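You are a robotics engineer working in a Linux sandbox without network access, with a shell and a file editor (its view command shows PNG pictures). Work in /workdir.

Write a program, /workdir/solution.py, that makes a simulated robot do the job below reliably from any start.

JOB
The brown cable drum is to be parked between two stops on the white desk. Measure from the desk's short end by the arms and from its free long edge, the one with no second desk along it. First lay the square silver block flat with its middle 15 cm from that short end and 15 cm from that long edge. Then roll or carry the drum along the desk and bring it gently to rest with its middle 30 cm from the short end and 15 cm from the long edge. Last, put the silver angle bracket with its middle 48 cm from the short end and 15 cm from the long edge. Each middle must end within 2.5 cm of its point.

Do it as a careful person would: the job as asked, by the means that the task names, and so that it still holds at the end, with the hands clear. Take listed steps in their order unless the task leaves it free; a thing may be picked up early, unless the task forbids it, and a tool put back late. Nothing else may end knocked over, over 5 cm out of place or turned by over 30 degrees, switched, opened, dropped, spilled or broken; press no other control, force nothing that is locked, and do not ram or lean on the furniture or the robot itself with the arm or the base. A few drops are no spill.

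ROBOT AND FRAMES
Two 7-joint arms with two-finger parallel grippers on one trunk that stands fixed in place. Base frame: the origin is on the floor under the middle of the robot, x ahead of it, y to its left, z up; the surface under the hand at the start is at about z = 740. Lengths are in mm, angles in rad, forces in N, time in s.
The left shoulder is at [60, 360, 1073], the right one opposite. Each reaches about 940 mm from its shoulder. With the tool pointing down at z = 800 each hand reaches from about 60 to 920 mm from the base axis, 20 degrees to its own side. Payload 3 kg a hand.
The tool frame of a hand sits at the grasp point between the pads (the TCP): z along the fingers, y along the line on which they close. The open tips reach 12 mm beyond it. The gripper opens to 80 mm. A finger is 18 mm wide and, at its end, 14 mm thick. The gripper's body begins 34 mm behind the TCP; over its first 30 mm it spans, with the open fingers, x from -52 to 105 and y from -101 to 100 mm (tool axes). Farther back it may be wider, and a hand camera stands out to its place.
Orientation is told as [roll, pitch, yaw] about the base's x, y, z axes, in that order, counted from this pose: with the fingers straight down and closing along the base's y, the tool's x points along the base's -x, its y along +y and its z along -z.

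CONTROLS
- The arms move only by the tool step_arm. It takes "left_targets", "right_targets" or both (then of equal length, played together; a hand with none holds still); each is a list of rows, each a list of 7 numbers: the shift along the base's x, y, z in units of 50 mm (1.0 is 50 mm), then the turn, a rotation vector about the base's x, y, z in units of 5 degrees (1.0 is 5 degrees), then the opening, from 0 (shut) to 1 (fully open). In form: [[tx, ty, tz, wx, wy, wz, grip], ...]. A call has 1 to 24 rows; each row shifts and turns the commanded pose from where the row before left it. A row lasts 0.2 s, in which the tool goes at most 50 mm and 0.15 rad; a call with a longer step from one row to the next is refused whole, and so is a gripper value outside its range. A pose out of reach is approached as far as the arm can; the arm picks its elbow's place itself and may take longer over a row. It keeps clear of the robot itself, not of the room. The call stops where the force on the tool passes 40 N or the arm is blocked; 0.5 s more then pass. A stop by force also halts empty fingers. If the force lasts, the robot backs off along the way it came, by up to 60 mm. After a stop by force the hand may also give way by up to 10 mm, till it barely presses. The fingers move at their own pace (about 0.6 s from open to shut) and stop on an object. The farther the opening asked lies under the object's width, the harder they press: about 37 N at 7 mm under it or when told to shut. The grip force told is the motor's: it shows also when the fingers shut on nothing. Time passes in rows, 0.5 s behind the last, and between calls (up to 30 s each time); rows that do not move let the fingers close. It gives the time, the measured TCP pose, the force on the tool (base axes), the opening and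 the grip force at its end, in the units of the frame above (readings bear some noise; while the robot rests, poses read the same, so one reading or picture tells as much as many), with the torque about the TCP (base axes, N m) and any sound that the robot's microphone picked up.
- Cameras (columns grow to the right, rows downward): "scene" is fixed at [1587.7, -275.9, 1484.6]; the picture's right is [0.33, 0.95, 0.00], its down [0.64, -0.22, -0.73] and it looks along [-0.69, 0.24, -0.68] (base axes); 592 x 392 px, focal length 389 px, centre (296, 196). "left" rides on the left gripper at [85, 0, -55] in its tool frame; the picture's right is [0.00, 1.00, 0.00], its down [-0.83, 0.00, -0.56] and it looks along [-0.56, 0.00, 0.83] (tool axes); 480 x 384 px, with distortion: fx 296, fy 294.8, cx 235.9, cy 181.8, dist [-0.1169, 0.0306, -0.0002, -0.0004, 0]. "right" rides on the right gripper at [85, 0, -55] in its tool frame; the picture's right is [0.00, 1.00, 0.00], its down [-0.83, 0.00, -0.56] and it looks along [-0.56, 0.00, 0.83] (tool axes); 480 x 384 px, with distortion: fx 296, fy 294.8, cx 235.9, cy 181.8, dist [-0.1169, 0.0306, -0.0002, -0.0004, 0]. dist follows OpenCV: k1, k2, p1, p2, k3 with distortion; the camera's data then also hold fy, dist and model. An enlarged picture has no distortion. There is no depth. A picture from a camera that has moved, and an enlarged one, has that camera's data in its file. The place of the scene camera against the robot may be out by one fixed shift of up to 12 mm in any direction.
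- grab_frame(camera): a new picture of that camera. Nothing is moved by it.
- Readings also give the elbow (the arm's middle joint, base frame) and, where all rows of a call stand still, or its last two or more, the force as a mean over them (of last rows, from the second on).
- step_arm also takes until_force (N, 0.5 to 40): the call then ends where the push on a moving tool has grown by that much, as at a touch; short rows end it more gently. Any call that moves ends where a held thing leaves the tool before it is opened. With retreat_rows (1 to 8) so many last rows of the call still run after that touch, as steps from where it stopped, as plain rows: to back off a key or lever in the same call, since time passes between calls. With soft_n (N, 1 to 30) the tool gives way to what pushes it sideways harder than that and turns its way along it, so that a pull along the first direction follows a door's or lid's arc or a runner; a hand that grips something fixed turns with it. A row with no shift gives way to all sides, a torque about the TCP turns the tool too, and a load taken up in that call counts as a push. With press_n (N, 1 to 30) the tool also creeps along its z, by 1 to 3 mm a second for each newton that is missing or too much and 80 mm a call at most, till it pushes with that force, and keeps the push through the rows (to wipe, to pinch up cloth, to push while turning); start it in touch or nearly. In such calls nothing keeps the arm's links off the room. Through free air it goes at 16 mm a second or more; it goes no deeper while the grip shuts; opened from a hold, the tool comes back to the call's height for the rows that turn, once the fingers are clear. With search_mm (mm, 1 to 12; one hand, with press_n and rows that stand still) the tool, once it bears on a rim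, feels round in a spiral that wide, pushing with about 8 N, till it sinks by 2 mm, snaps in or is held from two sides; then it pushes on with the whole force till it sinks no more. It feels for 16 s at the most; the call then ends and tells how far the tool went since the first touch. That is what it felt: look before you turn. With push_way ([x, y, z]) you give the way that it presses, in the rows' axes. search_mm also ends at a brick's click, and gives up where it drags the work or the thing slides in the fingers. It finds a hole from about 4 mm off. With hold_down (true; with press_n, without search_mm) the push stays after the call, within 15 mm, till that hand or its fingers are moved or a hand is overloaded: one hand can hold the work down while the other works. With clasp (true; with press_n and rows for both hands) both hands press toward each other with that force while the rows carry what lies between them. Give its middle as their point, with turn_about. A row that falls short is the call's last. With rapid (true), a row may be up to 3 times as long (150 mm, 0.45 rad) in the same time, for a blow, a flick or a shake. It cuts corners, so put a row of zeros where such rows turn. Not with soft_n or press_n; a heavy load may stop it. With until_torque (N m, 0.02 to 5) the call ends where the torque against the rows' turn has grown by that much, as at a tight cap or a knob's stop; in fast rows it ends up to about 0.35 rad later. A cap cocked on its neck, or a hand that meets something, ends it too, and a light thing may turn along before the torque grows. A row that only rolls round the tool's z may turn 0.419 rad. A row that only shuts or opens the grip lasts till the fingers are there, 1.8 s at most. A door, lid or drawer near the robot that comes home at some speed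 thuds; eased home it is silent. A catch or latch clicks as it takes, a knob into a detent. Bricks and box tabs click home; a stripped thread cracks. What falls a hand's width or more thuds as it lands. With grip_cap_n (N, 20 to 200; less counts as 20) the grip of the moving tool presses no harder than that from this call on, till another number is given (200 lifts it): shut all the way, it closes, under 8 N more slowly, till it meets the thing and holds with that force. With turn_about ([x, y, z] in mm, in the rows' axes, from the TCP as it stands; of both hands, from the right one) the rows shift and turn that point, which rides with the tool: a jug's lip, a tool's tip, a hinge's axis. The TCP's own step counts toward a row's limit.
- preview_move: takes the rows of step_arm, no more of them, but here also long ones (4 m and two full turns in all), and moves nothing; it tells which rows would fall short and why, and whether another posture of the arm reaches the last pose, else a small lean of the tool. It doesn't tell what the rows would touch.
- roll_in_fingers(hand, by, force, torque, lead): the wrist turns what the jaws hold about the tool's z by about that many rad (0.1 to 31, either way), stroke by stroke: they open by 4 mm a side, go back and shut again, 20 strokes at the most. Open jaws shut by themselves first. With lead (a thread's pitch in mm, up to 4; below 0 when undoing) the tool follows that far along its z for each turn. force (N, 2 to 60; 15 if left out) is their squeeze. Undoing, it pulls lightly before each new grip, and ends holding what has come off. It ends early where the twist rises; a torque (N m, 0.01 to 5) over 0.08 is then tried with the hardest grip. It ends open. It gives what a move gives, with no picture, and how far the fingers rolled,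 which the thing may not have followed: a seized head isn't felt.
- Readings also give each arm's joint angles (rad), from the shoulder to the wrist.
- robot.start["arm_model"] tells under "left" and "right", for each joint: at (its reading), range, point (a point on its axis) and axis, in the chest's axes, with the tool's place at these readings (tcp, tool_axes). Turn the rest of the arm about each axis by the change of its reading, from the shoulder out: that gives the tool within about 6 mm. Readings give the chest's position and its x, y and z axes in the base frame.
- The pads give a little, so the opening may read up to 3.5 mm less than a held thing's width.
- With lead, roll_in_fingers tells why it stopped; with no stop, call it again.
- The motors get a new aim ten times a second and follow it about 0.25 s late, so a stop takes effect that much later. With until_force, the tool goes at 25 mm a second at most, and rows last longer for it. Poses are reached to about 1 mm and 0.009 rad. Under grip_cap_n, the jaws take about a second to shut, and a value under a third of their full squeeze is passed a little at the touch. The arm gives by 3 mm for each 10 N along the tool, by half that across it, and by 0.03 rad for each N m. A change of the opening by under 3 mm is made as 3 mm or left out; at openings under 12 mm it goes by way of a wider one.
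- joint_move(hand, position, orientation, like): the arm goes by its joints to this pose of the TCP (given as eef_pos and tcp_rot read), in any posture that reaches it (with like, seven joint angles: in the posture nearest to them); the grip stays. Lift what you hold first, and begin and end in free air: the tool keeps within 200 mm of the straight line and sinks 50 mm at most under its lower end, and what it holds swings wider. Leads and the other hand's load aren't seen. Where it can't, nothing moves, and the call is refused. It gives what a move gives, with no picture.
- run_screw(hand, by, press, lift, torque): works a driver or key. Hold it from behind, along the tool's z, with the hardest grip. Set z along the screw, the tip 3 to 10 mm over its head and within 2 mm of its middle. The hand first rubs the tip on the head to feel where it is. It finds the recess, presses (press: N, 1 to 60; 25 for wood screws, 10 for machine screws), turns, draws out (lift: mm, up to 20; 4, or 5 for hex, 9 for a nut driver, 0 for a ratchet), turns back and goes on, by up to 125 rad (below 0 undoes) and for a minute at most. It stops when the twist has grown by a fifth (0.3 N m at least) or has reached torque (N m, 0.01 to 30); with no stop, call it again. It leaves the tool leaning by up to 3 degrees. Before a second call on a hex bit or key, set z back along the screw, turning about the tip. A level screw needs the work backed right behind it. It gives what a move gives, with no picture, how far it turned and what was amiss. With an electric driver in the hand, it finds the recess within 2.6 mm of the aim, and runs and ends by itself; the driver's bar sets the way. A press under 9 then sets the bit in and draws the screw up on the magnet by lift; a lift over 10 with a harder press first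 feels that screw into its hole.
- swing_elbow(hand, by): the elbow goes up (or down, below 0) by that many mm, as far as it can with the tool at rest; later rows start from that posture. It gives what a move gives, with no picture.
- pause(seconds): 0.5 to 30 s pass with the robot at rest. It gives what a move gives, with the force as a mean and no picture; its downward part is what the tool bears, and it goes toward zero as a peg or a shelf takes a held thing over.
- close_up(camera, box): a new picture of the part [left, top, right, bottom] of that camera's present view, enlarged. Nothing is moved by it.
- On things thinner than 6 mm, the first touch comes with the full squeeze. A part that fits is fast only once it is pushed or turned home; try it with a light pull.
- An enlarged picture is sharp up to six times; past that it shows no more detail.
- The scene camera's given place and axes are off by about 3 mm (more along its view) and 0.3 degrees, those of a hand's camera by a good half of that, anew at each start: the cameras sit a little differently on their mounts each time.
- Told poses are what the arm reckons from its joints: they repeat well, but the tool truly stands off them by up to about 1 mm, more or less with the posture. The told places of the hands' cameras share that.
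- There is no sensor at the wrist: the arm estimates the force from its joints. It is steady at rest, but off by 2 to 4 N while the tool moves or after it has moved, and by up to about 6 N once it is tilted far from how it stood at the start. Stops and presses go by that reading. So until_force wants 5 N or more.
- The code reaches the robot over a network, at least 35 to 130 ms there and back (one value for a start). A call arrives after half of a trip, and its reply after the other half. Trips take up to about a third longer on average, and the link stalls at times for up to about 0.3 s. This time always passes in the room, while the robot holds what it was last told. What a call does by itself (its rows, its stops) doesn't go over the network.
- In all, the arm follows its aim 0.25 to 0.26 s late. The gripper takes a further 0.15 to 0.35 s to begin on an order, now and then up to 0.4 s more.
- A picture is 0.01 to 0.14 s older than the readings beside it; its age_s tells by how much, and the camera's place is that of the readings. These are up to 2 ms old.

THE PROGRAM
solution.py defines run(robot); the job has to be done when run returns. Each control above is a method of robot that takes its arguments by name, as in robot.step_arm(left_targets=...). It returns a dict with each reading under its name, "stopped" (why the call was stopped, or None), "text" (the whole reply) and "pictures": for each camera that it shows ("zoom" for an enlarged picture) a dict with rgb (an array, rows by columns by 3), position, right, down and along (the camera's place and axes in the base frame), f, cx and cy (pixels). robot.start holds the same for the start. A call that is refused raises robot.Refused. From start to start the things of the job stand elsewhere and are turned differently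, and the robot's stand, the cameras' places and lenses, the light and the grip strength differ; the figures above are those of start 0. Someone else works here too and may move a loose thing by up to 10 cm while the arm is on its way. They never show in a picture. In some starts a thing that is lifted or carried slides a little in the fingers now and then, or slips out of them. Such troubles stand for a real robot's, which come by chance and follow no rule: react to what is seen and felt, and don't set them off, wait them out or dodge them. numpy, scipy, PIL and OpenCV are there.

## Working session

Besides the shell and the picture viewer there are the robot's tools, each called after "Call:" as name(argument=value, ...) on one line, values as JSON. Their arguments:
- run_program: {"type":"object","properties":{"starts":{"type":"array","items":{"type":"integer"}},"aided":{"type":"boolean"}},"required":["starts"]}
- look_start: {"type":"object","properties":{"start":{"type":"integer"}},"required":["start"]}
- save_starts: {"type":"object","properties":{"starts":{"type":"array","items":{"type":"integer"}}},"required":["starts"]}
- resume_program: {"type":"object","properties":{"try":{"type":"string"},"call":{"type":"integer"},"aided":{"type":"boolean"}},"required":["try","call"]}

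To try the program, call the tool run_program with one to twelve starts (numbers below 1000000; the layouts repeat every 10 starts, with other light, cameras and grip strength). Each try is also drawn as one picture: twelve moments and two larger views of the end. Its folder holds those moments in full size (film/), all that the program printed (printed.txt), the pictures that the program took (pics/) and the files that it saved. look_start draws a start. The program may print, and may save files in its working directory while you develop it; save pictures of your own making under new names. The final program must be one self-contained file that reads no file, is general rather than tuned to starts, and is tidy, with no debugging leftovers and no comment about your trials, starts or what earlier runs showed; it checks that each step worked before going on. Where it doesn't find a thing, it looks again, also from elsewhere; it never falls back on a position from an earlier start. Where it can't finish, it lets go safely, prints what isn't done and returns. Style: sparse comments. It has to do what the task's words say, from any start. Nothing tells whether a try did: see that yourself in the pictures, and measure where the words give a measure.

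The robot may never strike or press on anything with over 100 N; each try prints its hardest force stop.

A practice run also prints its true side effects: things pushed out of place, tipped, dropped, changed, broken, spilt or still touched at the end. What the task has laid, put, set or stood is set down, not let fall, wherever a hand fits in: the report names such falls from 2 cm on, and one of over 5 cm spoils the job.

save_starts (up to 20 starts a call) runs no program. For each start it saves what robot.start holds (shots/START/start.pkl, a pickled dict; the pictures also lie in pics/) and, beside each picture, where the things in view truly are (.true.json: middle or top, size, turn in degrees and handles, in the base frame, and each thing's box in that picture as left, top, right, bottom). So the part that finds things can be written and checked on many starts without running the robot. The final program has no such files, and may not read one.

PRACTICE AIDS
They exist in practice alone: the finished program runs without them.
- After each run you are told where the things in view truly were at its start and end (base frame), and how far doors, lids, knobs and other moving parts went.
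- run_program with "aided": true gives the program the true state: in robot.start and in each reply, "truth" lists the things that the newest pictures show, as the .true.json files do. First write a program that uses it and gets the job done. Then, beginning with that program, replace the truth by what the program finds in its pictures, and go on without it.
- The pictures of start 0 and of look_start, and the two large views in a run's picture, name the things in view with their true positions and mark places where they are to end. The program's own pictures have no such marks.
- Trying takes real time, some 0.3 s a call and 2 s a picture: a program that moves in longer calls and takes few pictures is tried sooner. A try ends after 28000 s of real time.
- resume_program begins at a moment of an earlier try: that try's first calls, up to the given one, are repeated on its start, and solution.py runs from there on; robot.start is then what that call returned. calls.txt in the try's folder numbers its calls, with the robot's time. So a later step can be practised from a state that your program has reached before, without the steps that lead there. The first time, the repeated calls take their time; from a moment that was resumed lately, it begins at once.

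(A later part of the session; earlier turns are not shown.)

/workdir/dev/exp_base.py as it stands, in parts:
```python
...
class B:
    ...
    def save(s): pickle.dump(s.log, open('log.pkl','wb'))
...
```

Call:
run_program(starts=[20,21,22,23,24,25,26,27,28,29], aided=true)

```text
start 20: the program ran to its end; ended at 18 s after 22 calls; force stops 0; side effects: none; picture: runs/006_start20/film.png
truly, at the start (base frame, mm): motor mount block middle [622.0, -146.0, 748.0], turned -13.0 degrees; white desk top [900.0, 100.0, 740.0], turned 90.0 degrees; cable drum middle [707.0, 99.0, 838.0], turned 90.0 degrees; angle bracket middle [649.0, 286.0, 765.0], turned 135.0 degrees
truly, at the end (base frame, mm): motor mount block middle [622.0, -146.0, 748.0], turned -13.0 degrees; white desk top [900.0, 100.0, 740.0], turned 90.0 degrees; cable drum middle [707.0, 99.0, 838.0], turned 90.0 degrees; angle bracket middle [649.0, 286.0, 765.0], turned 135.0 degrees
None [430.3, 299.7, 1180.1] [430.0, -300.6, 1179.4] [0.115, -0.291, 0.01, 2.059, 0.058, 1.805, 0.131] [0.082, -0.295, 0.038, 2.065, 0.061, 1.799, 0.113]
None [599.4, 249.5, 1151.1] [599.4, -249.2, 1150.5] [0.141, 0.037, 0.056, 1.796, 0.017, 1.419, 0.185] [0.108, 0.037, 0.087, 1.798, 0.021, 1.417, 0.194]
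 left want [ 400  400 1150] got [400.0, 400.3, 1149.1] [-0.002, -0.01, 0.002] F [2.3, -0.3, 0.7] w 80.0 0.0 stop None t 6.0 []
 right want [ 599.1 -165.4  990. ] got [598.5, -165.0, 990.8] [-0.005, 0.002, 0.709] F [-0.5, 1.4, 1.6] w 80.0 0.0 stop None t 7.8 []
 right want [ 400 -400 1150] got [399.5, -400.2, 1149.6] [0.005, -0.007, -0.003] F [0.8, 0.1, 0.9] w 80.0 0.0 stop None t 10.3 []
 left want [637.8 258.2 990. ] got [637.4, 259.8, 990.9] [-0.005, 0.003, 1.191] F [2.2, -1.4, 0.9] w 80.0 0.0 stop None t 13.7 []
 right want [ 400 -400 1150] got [400.1, -400.3, 1149.8] [-0.005, 0.0, -0.002] F [-0.8, 0.7, 0.1] w 80.0 0.0 stop None t 14.7 []
 left want [ 677.3   95.  1060. ] got [677.8, 94.0, 1060.1] [0.007, 0.0, 0.138] F [-0.8, 0.4, 0.7] w 80.0 0.0 stop None t 17.8 []

start 21: the program ran to its end; ended at 20 s after 22 calls; force stops 0; side effects: none; picture: runs/006_start21/film.png
truly, at the start (base frame, mm): motor mount block middle [693.0, -136.0, 748.0], turned -47.0 degrees; white desk top [900.0, 0.0, 740.0], turned 90.0 degrees; cable drum middle [725.0, 66.0, 838.0], turned 90.0 degrees; angle bracket middle [670.0, 335.0, 765.0], turned -46.0 degrees
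truly, at the end (base frame, mm): motor mount block middle [693.0, -136.0, 748.0], turned -47.0 degrees; white desk top [900.0, 0.0, 740.0], turned 90.0 degrees; cable drum middle [725.0, 66.0, 838.0], turned 90.0 degrees; angle bracket middle [670.0, 335.0, 765.0], turned -46.0 degrees
None [430.2, 299.8, 1180.2] [429.2, -300.4, 1179.5] [0.171, -0.293, -0.035, 2.061, 0.047, 1.801, 0.136] [0.093, -0.291, 0.031, 2.061, 0.061, 1.806, 0.117]
None [599.9, 250.1, 1150.5] [600.4, -250.0, 1150.8] [0.188, 0.035, 0.003, 1.798, 0.024, 1.415, 0.19] [0.119, 0.031, 0.079, 1.803, 0.016, 1.407, 0.194]
 left want [ 400  400 1150] got [399.9, 400.1, 1148.7] [0.002, -0.005, -0.004] F [1.1, 0.0, 0.5] w 80.0 0.0 stop None t 6.2 []
 right want [ 676.8 -110.8  990. ] got [676.9, -111.7, 991.2] [-0.005, 0.0, -1.002] F [0.3, -1.2, 1.0] w 80.0 0.2 stop None t 8.3 []
 right want [ 400 -400 1150] got [399.9, -399.7, 1148.8] [0.004, -0.002, 0.004] F [0.5, 1.0, -0.4] w 80.0 0.0 stop None t 12.1 []
 left want [648.  355.4 990. ] got [647.2, 356.6, 990.6] [-0.002, -0.004, -0.745] F [-0.1, 1.0, 0.4] w 80.0 0.1 stop None t 15.0 []
 right want [ 400 -400 1150] got [399.4, -399.7, 1150.6] [0.004, -0.002, 0.004] F [-0.8, 1.2, -1.7] w 80.0 0.1 stop None t 16.6 []
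 left want [ 698.6   80.2 1060. ] got [699.0, 80.6, 1059.2] [0.0, 0.005, -0.496] F [-1.9, 0.1, 0.5] w 80.0 0.1 stop None t 19.5 []

start 22: the program ran to its end; ended at 18 s after 22 calls; force stops 0; side effects: none; picture: runs/006_start22/film.png
truly, at the start (base frame, mm): motor mount block middle [571.0, 15.0, 748.0], turned 46.0 degrees; white desk top [700.0, -250.0, 740.0], turned 0.0 degrees; cable drum middle [617.0, -363.0, 838.0], turned 0.0 degrees; angle bracket middle [861.0, -183.0, 765.0], turned -62.0 degrees; nylon gear middle [383.0, -300.0, 747.0], turned 0.0 degrees
truly, at the end (base frame, mm): motor mount block middle [571.0, 15.0, 748.0], turned 46.0 degrees; white desk top [700.0, -250.0, 740.0], turned 0.0 degrees; cable drum middle [617.0, -363.0, 838.0], turned 0.0 degrees; angle bracket middle [861.0, -183.0, 765.0], turned -62.0 degrees; nylon gear middle [383.0, -300.0, 747.0], turned 0.0 degrees
None [430.0, 299.8, 1179.8] [429.8, -300.3, 1179.9] [0.138, -0.291, -0.01, 2.061, 0.056, 1.805, 0.129] [0.021, -0.295, 0.093, 2.063, 0.073, 1.803, 0.103]
None [600.1, 249.4, 1150.2] [599.9, -249.0, 1150.5] [0.161, 0.037, 0.035, 1.798, 0.016, 1.414, 0.192] [0.054, 0.038, 0.145, 1.798, 0.012, 1.415, 0.197]
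 right want [ 400 -400 1150] got [400.2, -401.0, 1148.9] [0.002, -0.005, 0.003] F [0.6, 0.6, -0.8] w 80.1 0.1 stop None t 5.9 []
 left want [541.1  16.9 990. ] got [540.7, 16.4, 991.5] [0.0, -0.005, -0.059] F [0.4, 0.9, 0.5] w 80.1 0.0 stop None t 8.0 []
 left want [ 400  400 1150] got [399.5, 400.3, 1148.8] [-0.007, 0.005, -0.007] F [0.4, -0.9, 0.7] w 80.1 0.2 stop None t 10.9 []
 right want [ 808.8 -180.7  990. ] got [809.8, -180.7, 989.0] [0.002, 0.002, -0.269] F [0.4, -1.1, 0.8] w 80.1 0.0 stop None t 14.4 []
 left want [ 400  400 1150] got [400.2, 399.9, 1150.0] [0.003, -0.003, -0.005] F [0.5, 1.3, 0.4] w 80.1 0.0 stop None t 15.2 []
 right want [ 595.8 -384.3 1060. ] got [594.9, -384.2, 1060.0] [0.002, -0.002, 0.791] F [1.7, -0.9, -0.7] w 80.1 0.1 stop None t 17.9 []

start 23: the program ran to its end; ended at 14 s after 22 calls; force stops 0; side effects: none; picture: runs/006_start23/film.png
truly, at the start (base frame, mm): motor mount block middle [598.0, 86.0, 748.0], turned 60.0 degrees; white desk top [900.0, 0.0, 740.0], turned 90.0 degrees; cable drum middle [845.0, 146.0, 838.0], turned 90.0 degrees; angle bracket middle [690.0, 242.0, 765.0], turned 159.0 degrees
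truly, at the end (base frame, mm): motor mount block middle [598.0, 86.0, 748.0], turned 60.0 degrees; white desk top [900.0, 0.0, 740.0], turned 90.0 degrees; cable drum middle [845.0, 146.0, 838.0], turned 90.0 degrees; angle bracket middle [690.0, 242.0, 765.0], turned 159.0 degrees; nylon gear middle [950.0, -113.0, 747.0], turned 90.0 degrees
None [429.5, 300.5, 1179.5] [430.5, -299.8, 1179.5] [0.115, -0.295, 0.014, 2.065, 0.054, 1.801, 0.124] [0.124, -0.291, 0.003, 2.061, 0.056, 1.801, 0.131]
None [600.4, 248.6, 1151.1] [599.8, -250.4, 1150.8] [0.14, 0.042, 0.058, 1.789, 0.021, 1.424, 0.194] [0.148, 0.035, 0.047, 1.799, 0.019, 1.414, 0.185]
 right want [ 400 -400 1150] got [399.7, -399.9, 1149.6] [0.0, -0.004, -0.002] F [0.6, 0.2, 0.7] w 80.1 0.0 stop None t 6.1 []
 left want [578.1  63.6 990. ] got [578.6, 63.6, 990.2] [0.001, -0.007, 0.843] F [-1.2, 2.1, 0.0] w 80.1 0.1 stop None t 8.0 []
 right want [ 400 -400 1150] got [399.8, -400.1, 1149.6] [-0.002, -0.002, -0.002] F [0.7, 1.0, 0.2] w 80.1 0.0 stop None t 8.9 []
 left want [669.1 220.5 990. ] got [668.9, 220.5, 990.4] [0.0, 0.003, 0.803] F [-1.9, -1.0, 0.4] w 80.1 0.1 stop None t 10.5 []
 right want [ 400 -400 1150] got [400.0, -399.8, 1149.6] [0.005, 0.004, -0.002] F [0.0, -0.4, 0.6] w 80.1 0.0 stop None t 11.4 []
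 left want [ 803.   157.7 1060. ] got [803.4, 157.6, 1060.9] [0.0, -0.002, -0.281] F [-1.1, 0.2, -1.8] w 80.1 0.1 stop None t 13.7 []

start 24: the program ran to its end; ended at 22 s after 21 calls; force stops 0; side effects: none; picture: runs/006_start24/film.png
truly, at the start (base frame, mm): motor mount block middle [456.0, -18.0, 748.0], turned -159.0 degrees; white desk top [700.0, -200.0, 740.0], turned 0.0 degrees; cable drum middle [642.0, -28.0, 838.0], turned 0.0 degrees; angle bracket middle [779.0, 115.0, 765.0], turned 62.0 degrees; nylon gear middle [450.0, -185.0, 747.0], turned 0.0 degrees
truly, at the end (base frame, mm): motor mount block middle [456.0, -18.0, 748.0], turned -159.0 degrees; white desk top [700.0, -200.0, 740.0], turned 0.0 degrees; cable drum middle [642.0, -28.0, 838.0], turned 0.0 degrees; angle bracket middle [779.0, 115.0, 765.0], turned 62.0 degrees; nylon gear middle [450.0, -185.0, 747.0], turned 0.0 degrees
None [429.1, 299.9, 1180.6] [429.6, -300.3, 1179.5] [0.077, -0.293, 0.045, 2.059, 0.063, 1.806, 0.117] [0.138, -0.291, -0.01, 2.063, 0.056, 1.803, 0.133]
None [599.9, 250.0, 1150.2] [599.6, -249.7, 1151.1] [0.103, 0.031, 0.091, 1.805, 0.019, 1.408, 0.19] [0.162, 0.03, 0.035, 1.805, 0.014, 1.408, 0.197]
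 left want [ 400  400 1150] got [402.0, 399.2, 1150.1] [0.0, -0.002, 0.002] F [-0.1, 0.1, 1.3] w 80.0 0.1 stop None t 7.2 []
 right want [428.4  -6.2 990. ] got [429.3, -5.6, 990.2] [0.002, 0.0, -0.393] F [-1.9, 1.0, -0.5] w 80.0 0.1 stop None t 10.4 []
 right want [ 400 -400 1150] got [399.6, -400.1, 1148.9] [0.005, -0.003, -0.002] F [0.0, 3.2, -0.3] w 80.0 0.0 stop None t 13.2 []
 left want [767.6 142.7 990. ] got [767.1, 141.3, 990.4] [0.0, 0.003, -1.182] F [0.0, 0.6, 1.7] w 80.0 0.1 stop None t 16.2 []
 left want [ 400  400 1150] got [400.2, 401.0, 1148.7] [-0.003, -0.002, -0.002] F [0.0, -0.1, 1.2] w 80.0 0.1 stop None t 19.3 []
 right want [ 620.5  -48.9 1060. ] got [621.2, -48.0, 1061.1] [0.002, 0.0, 0.773] F [-0.9, 1.8, -2.1] w 80.0 0.0 stop None t 22.0 []

start 25: the program ran to its end; ended at 17 s after 22 calls; force stops 0; side effects: none; picture: runs/006_start25/film.png
truly, at the start (base frame, mm): motor mount block middle [663.0, 18.0, 748.0], turned 129.0 degrees; white desk top [950.0, -50.0, 740.0], turned 90.0 degrees; cable drum middle [748.0, 18.0, 838.0], turned 90.0 degrees; angle bracket middle [698.0, 339.0, 765.0], turned -71.0 degrees
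truly, at the end (base frame, mm): motor mount block middle [663.0, 18.0, 748.0], turned 129.0 degrees; white desk top [950.0, -50.0, 740.0], turned 90.0 degrees; cable drum middle [748.0, 18.0, 838.0], turned 90.0 degrees; angle bracket middle [698.0, 339.0, 765.0], turned -71.0 degrees; nylon gear middle [1000.0, -146.0, 747.0], turned 90.0 degrees
None [429.7, 301.0, 1179.9] [429.8, -299.1, 1179.9] [0.101, -0.291, 0.021, 2.061, 0.061, 1.805, 0.119] [0.037, -0.29, 0.08, 2.058, 0.073, 1.808, 0.11]
None [600.8, 248.9, 1150.5] [599.8, -250.9, 1150.2] [0.127, 0.037, 0.07, 1.799, 0.016, 1.41, 0.199] [0.065, 0.031, 0.129, 1.806, 0.014, 1.407, 0.19]
 right want [ 400 -400 1150] got [399.8, -399.6, 1149.9] [0.002, -0.003, 0.0] F [-0.8, 1.2, 2.0] w 80.1 0.0 stop None t 7.1 []
 left want [645.6  -6.4 990. ] got [645.1, -6.4, 990.0] [0.002, 0.0, 0.955] F [0.9, -1.2, -0.2] w 80.1 0.0 stop None t 9.6 []
 right want [ 400 -400 1150] got [400.3, -399.9, 1149.8] [0.0, -0.002, 0.0] F [-1.3, 1.6, 0.0] w 80.1 0.0 stop None t 10.6 []
 left want [685.6 311.7 990. ] got [686.1, 311.7, 990.6] [-0.004, 0.005, 1.142] F [-2.2, -2.9, 0.5] w 80.1 0.2 stop None t 13.0 []
 right want [ 400 -400 1150] got [400.2, -399.9, 1151.0] [0.0, 0.007, 0.0] F [1.1, 1.6, 0.4] w 80.1 0.0 stop None t 14.0 []
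 left want [ 735.2   -9.1 1060. ] got [735.5, -8.8, 1059.9] [0.002, -0.002, 1.131] F [0.5, -1.3, 0.0] w 80.1 0.1 stop None t 16.4 []

start 26: the program ran to its end; ended at 22 s after 22 calls; force stops 0; side effects: none; picture: runs/006_start26/film.png
truly, at the start (base frame, mm): motor mount block middle [802.0, -78.0, 748.0], turned -56.0 degrees; white desk top [900.0, 0.0, 740.0], turned 90.0 degrees; cable drum middle [853.0, 101.0, 838.0], turned 90.0 degrees; angle bracket middle [747.0, 328.0, 765.0], turned -35.0 degrees
truly, at the end (base frame, mm): motor mount block middle [802.0, -78.0, 748.0], turned -56.0 degrees; white desk top [900.0, 0.0, 740.0], turned 90.0 degrees; cable drum middle [853.0, 101.0, 838.0], turned 90.0 degrees; angle bracket middle [747.0, 328.0, 765.0], turned -35.0 degrees; nylon gear middle [950.0, -138.0, 747.0], turned 90.0 degrees
None [430.3, 299.8, 1179.7] [430.2, -299.6, 1180.2] [0.129, -0.29, 0.0, 2.059, 0.054, 1.805, 0.127] [0.106, -0.29, 0.019, 2.058, 0.058, 1.806, 0.122]
None [598.6, 249.6, 1151.2] [600.1, -249.8, 1150.0] [0.152, 0.028, 0.044, 1.806, 0.023, 1.408, 0.188] [0.131, 0.033, 0.065, 1.803, 0.019, 1.408, 0.188]
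 left want [ 400  400 1150] got [399.2, 400.5, 1149.2] [-0.001, 0.002, 0.002] F [0.5, 0.2, 0.7] w 79.9 0.1 stop None t 7.6 []
 right want [771.6 -65.9 990. ] got [771.6, -65.9, 990.1] [-0.002, 0.0, -0.478] F [2.4, -1.7, 0.2] w 79.9 0.1 stop None t 9.8 []
 right want [ 400 -400 1150] got [400.4, -401.1, 1150.1] [0.0, 0.0, 0.002] F [-0.7, 0.2, 0.2] w 79.9 0.1 stop None t 14.2 []
 left want [719.9 340.9 990. ] got [720.2, 340.9, 988.4] [-0.002, 0.004, -0.445] F [-0.4, 0.5, -0.8] w 79.9 0.0 stop None t 16.9 []
 right want [ 400 -400 1150] got [399.6, -400.7, 1150.1] [0.0, -0.002, 0.002] F [1.6, 0.4, 1.8] w 79.9 0.1 stop None t 18.1 []
 left want [ 783.3   95.8 1060. ] got [784.4, 96.7, 1059.8] [0.002, -0.002, 0.939] F [0.1, 1.3, 1.5] w 79.9 0.0 stop None t 21.9 []

start 27: the program ran to its end; ended at 20 s after 22 calls; force stops 0; side effects: none; picture: runs/006_start27/film.png
truly, at the start (base frame, mm): motor mount block middle [688.0, -245.0, 748.0], turned 67.0 degrees; white desk top [900.0, 0.0, 740.0], turned 90.0 degrees; cable drum middle [779.0, -78.0, 838.0], turned 90.0 degrees; angle bracket middle [743.0, 400.0, 765.0], turned -51.0 degrees
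truly, at the end (base frame, mm): motor mount block middle [688.0, -245.0, 748.0], turned 67.0 degrees; white desk top [900.0, 0.0, 740.0], turned 90.0 degrees; cable drum middle [779.0, -78.0, 838.0], turned 90.0 degrees; angle bracket middle [743.0, 400.0, 765.0], turned -51.0 degrees; nylon gear middle [950.0, -162.0, 747.0], turned 90.0 degrees
None [429.9, 299.7, 1179.7] [429.8, -300.1, 1179.4] [0.175, -0.291, -0.04, 2.061, 0.051, 1.805, 0.138] [0.063, -0.293, 0.056, 2.063, 0.065, 1.803, 0.119]
None [600.0, 250.2, 1151.2] [599.6, -249.9, 1150.9] [0.194, 0.035, 0.0, 1.799, 0.017, 1.414, 0.19] [0.093, 0.033, 0.103, 1.801, 0.016, 1.412, 0.187]
 left want [ 400  400 1150] got [399.6, 400.6, 1148.9] [-0.002, -0.009, -0.002] F [0.1, -1.9, 0.1] w 80.0 0.2 stop None t 5.7 []
 right want [ 664.9 -264.1  990. ] got [664.8, -263.8, 990.7] [0.007, 0.002, 0.688] F [0.2, -0.6, 1.2] w 80.0 0.1 stop None t 7.4 []
 right want [ 400 -400 1150] got [399.4, -399.8, 1149.0] [-0.003, -0.005, -0.004] F [1.0, -0.7, -0.1] w 80.0 0.0 stop None t 9.9 []
 left want [724.8 376.1 990. ] got [724.3, 377.0, 990.7] [0.0, -0.002, 0.923] F [0.5, 0.5, -0.7] w 80.0 0.0 stop None t 13.2 []
 left want [ 400  400 1150] got [401.7, 398.9, 1149.6] [-0.003, 0.005, -0.002] F [1.5, 0.5, -1.1] w 80.0 0.0 stop None t 16.6 []
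 right want [ 749.1  -79.9 1060. ] got [749.8, -80.4, 1060.7] [-0.002, -0.003, 0.065] F [-1.0, -1.7, 0.1] w 80.0 0.0 stop None t 19.7 []

start 28: the program ran to its end; ended at 21 s after 22 calls; force stops 0; side effects: none; picture: runs/006_start28/film.png
truly, at the start (base frame, mm): motor mount block middle [539.0, -56.0, 748.0], turned -100.0 degrees; white desk top [700.0, -200.0, 740.0], turned 0.0 degrees; cable drum middle [750.0, -64.0, 838.0], turned 0.0 degrees; angle bracket middle [756.0, 20.0, 765.0], turned 126.0 degrees; nylon gear middle [360.0, -250.0, 747.0], turned 0.0 degrees
truly, at the end (base frame, mm): motor mount block middle [539.0, -56.0, 748.0], turned -100.0 degrees; white desk top [700.0, -200.0, 740.0], turned 0.0 degrees; cable drum middle [750.0, -64.0, 838.0], turned 0.0 degrees; angle bracket middle [756.0, 20.0, 765.0], turned 126.0 degrees
None [429.3, 300.3, 1180.4] [429.7, -299.7, 1179.8] [0.159, -0.295, -0.028, 2.063, 0.052, 1.803, 0.134] [0.164, -0.288, -0.031, 2.058, 0.052, 1.808, 0.136]
None [600.2, 249.9, 1150.2] [600.1, -250.6, 1150.2] [0.18, 0.037, 0.016, 1.798, 0.019, 1.414, 0.19] [0.182, 0.03, 0.01, 1.808, 0.021, 1.403, 0.19]
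 left want [ 400  400 1150] got [399.8, 399.8, 1149.3] [-0.003, -0.006, 0.003] F [-0.1, -0.4, -2.3] w 80.0 0.1 stop None t 6.2 []
 right want [518.2 -77.6 990. ] got [516.8, -77.9, 990.9] [-0.009, -0.002, 0.808] F [1.7, 1.0, 1.4] w 80.0 0.0 stop None t 8.2 []
 right want [ 400 -400 1150] got [399.7, -399.1, 1149.8] [0.007, -0.003, 0.003] F [0.8, 1.5, -0.3] w 80.0 0.0 stop None t 10.8 []
 left want [738.3  -4.5 990. ] got [737.4, -5.2, 990.4] [0.001, -0.001, 1.08] F [-2.2, 2.3, -2.8] w 80.0 0.1 stop None t 14.4 []
 left want [ 400  400 1150] got [399.4, 399.3, 1149.5] [-0.006, -0.007, -0.005] F [0.9, 0.2, -1.7] w 80.0 0.0 stop None t 17.9 []
 right want [ 720.   -63.6 1060. ] got [719.2, -63.7, 1060.1] [-0.002, -0.004, -0.012] F [0.3, 1.2, 1.3] w 80.0 0.1 stop None t 20.9 []

start 29: the program ran to its end; ended at 14 s after 22 calls; force stops 0; side effects: none; picture: runs/006_start29/film.png
truly, at the start (base frame, mm): motor mount block middle [580.0, -188.0, 748.0], turned -170.0 degrees; white desk top [700.0, -150.0, 740.0], turned 0.0 degrees; cable drum middle [828.0, -380.0, 838.0], turned 0.0 degrees; angle bracket middle [650.0, -109.0, 765.0], turned 64.0 degrees; nylon gear middle [450.0, -338.0, 747.0], turned 0.0 degrees
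truly, at the end (base frame, mm): motor mount block middle [580.0, -188.0, 748.0], turned -170.0 degrees; white desk top [700.0, -150.0, 740.0], turned 0.0 degrees; cable drum middle [828.0, -380.0, 838.0], turned 0.0 degrees; angle bracket middle [650.0, -109.0, 765.0], turned 64.0 degrees; blue tool box lid middle [1255.0, -473.0, 1010.0], turned to -0.0 degrees (shut 0.0, open 100.0)
truly, parts that move: blue tool box lid turns from 0 (shut) to 100 (open) degrees: -0 at the start, -0 to -0 on the way, -0 at the end
None [430.1, 300.4, 1180.0] [429.6, -299.6, 1179.5] [0.232, -0.293, -0.091, 2.061, 0.038, 1.803, 0.15] [0.033, -0.29, 0.086, 2.059, 0.068, 1.808, 0.112]
None [600.2, 248.9, 1150.4] [600.7, -250.6, 1150.5] [0.248, 0.037, -0.052, 1.798, 0.021, 1.414, 0.188] [0.061, 0.033, 0.133, 1.803, 0.019, 1.407, 0.187]
 left want [ 400  400 1150] got [399.6, 400.4, 1148.4] [-0.005, -0.007, 0.0] F [-0.9, -1.8, -1.8] w 80.0 0.0 stop None t 5.9 []
 right want [ 558.9 -209.4  990. ] got [558.1, -208.8, 990.3] [0.0, -0.003, 0.791] F [-0.3, -0.3, 0.7] w 80.0 0.1 stop None t 7.9 []
 left want [ 400  400 1150] got [400.0, 400.2, 1151.1] [0.001, 0.002, 0.0] F [-0.5, 1.5, -0.2] w 80.0 0.0 stop None t 8.8 []
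 right want [ 626.5 -127.7  990. ] got [626.6, -127.4, 989.3] [0.004, 0.005, 0.675] F [-0.9, -1.3, 0.6] w 80.0 0.1 stop None t 9.9 []
 left want [ 400  400 1150] got [400.4, 400.5, 1149.5] [0.001, 0.004, 0.0] F [-0.6, 0.5, -1.0] w 80.0 0.0 stop None t 10.8 []
 right want [ 813.9 -406.5 1060. ] got [814.4, -405.8, 1060.0] [-0.007, 0.0, 1.073] F [0.1, -0.5, 0.3] w 80.0 0.1 stop None t 13.9 []
```

```bash
cd /workdir; cat > dev/mont.py <<'EOF'
import numpy as np, cv2, pickle
from PIL import Image
def mont(ims, path, cols=4, w=480, h=384, labels=None):
    rows=(len(ims)+cols-1)//cols
    M=np.zeros((rows*h,cols*w,3),np.uint8)
    for k,m in enumerate(ims):
        if m.ndim==2: m=np.dstack([m]*3)
        s=min(w/m.shape[1],h/m.shape[0]); m=cv2.resize(np.ascontiguousarray(m),None,fx=s,fy=s,interpolation=cv2.INTER_AREA if s<1 else cv2.INTER_LINEAR)[:h,:w].copy()
        if labels: cv2.putText(m,str(labels[k]),(3,14),0,.45,(255,0,0),1)
        M[k//cols*h:k//cols*h+m.shape[0],k%cols*w:k%cols*w+m.shape[1]]=m
    Image.fromarray(M).save(path)
def load(run):
    return pickle.load(open(f'/workdir/runs/{run}/log.pkl','rb'))
EOF
python3 -c "
import sys; sys.path.insert(0,'dev')
from mont import *
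ims=[];lab=[]
for s in (22,23,25,28):
    for tag,r in load(f'006_start{s}'):
        if tag[:2] in('s1','s2') and 'scene' not in tag:
            ims+= [p['rgb'] for p in r['pictures'].values()]; lab.append(f'{s} {tag}')
mont(ims,'pics/a.png',labels=lab,w=420,h=336)
ims=[];lab=[]
for s in range(20,30):
    for tag,r in load(f'006_start{s}'):
        if tag[:3] in('z_h','z_s') and 'gear' not in tag:
            ims+= [p['rgb'] for p in r['pictures'].values()]; lab.append(f'{s} {tag}')
mont(ims,'pics/b.png',labels=lab,cols=8,w=240,h=192)
"
```

```text
(no output)
```

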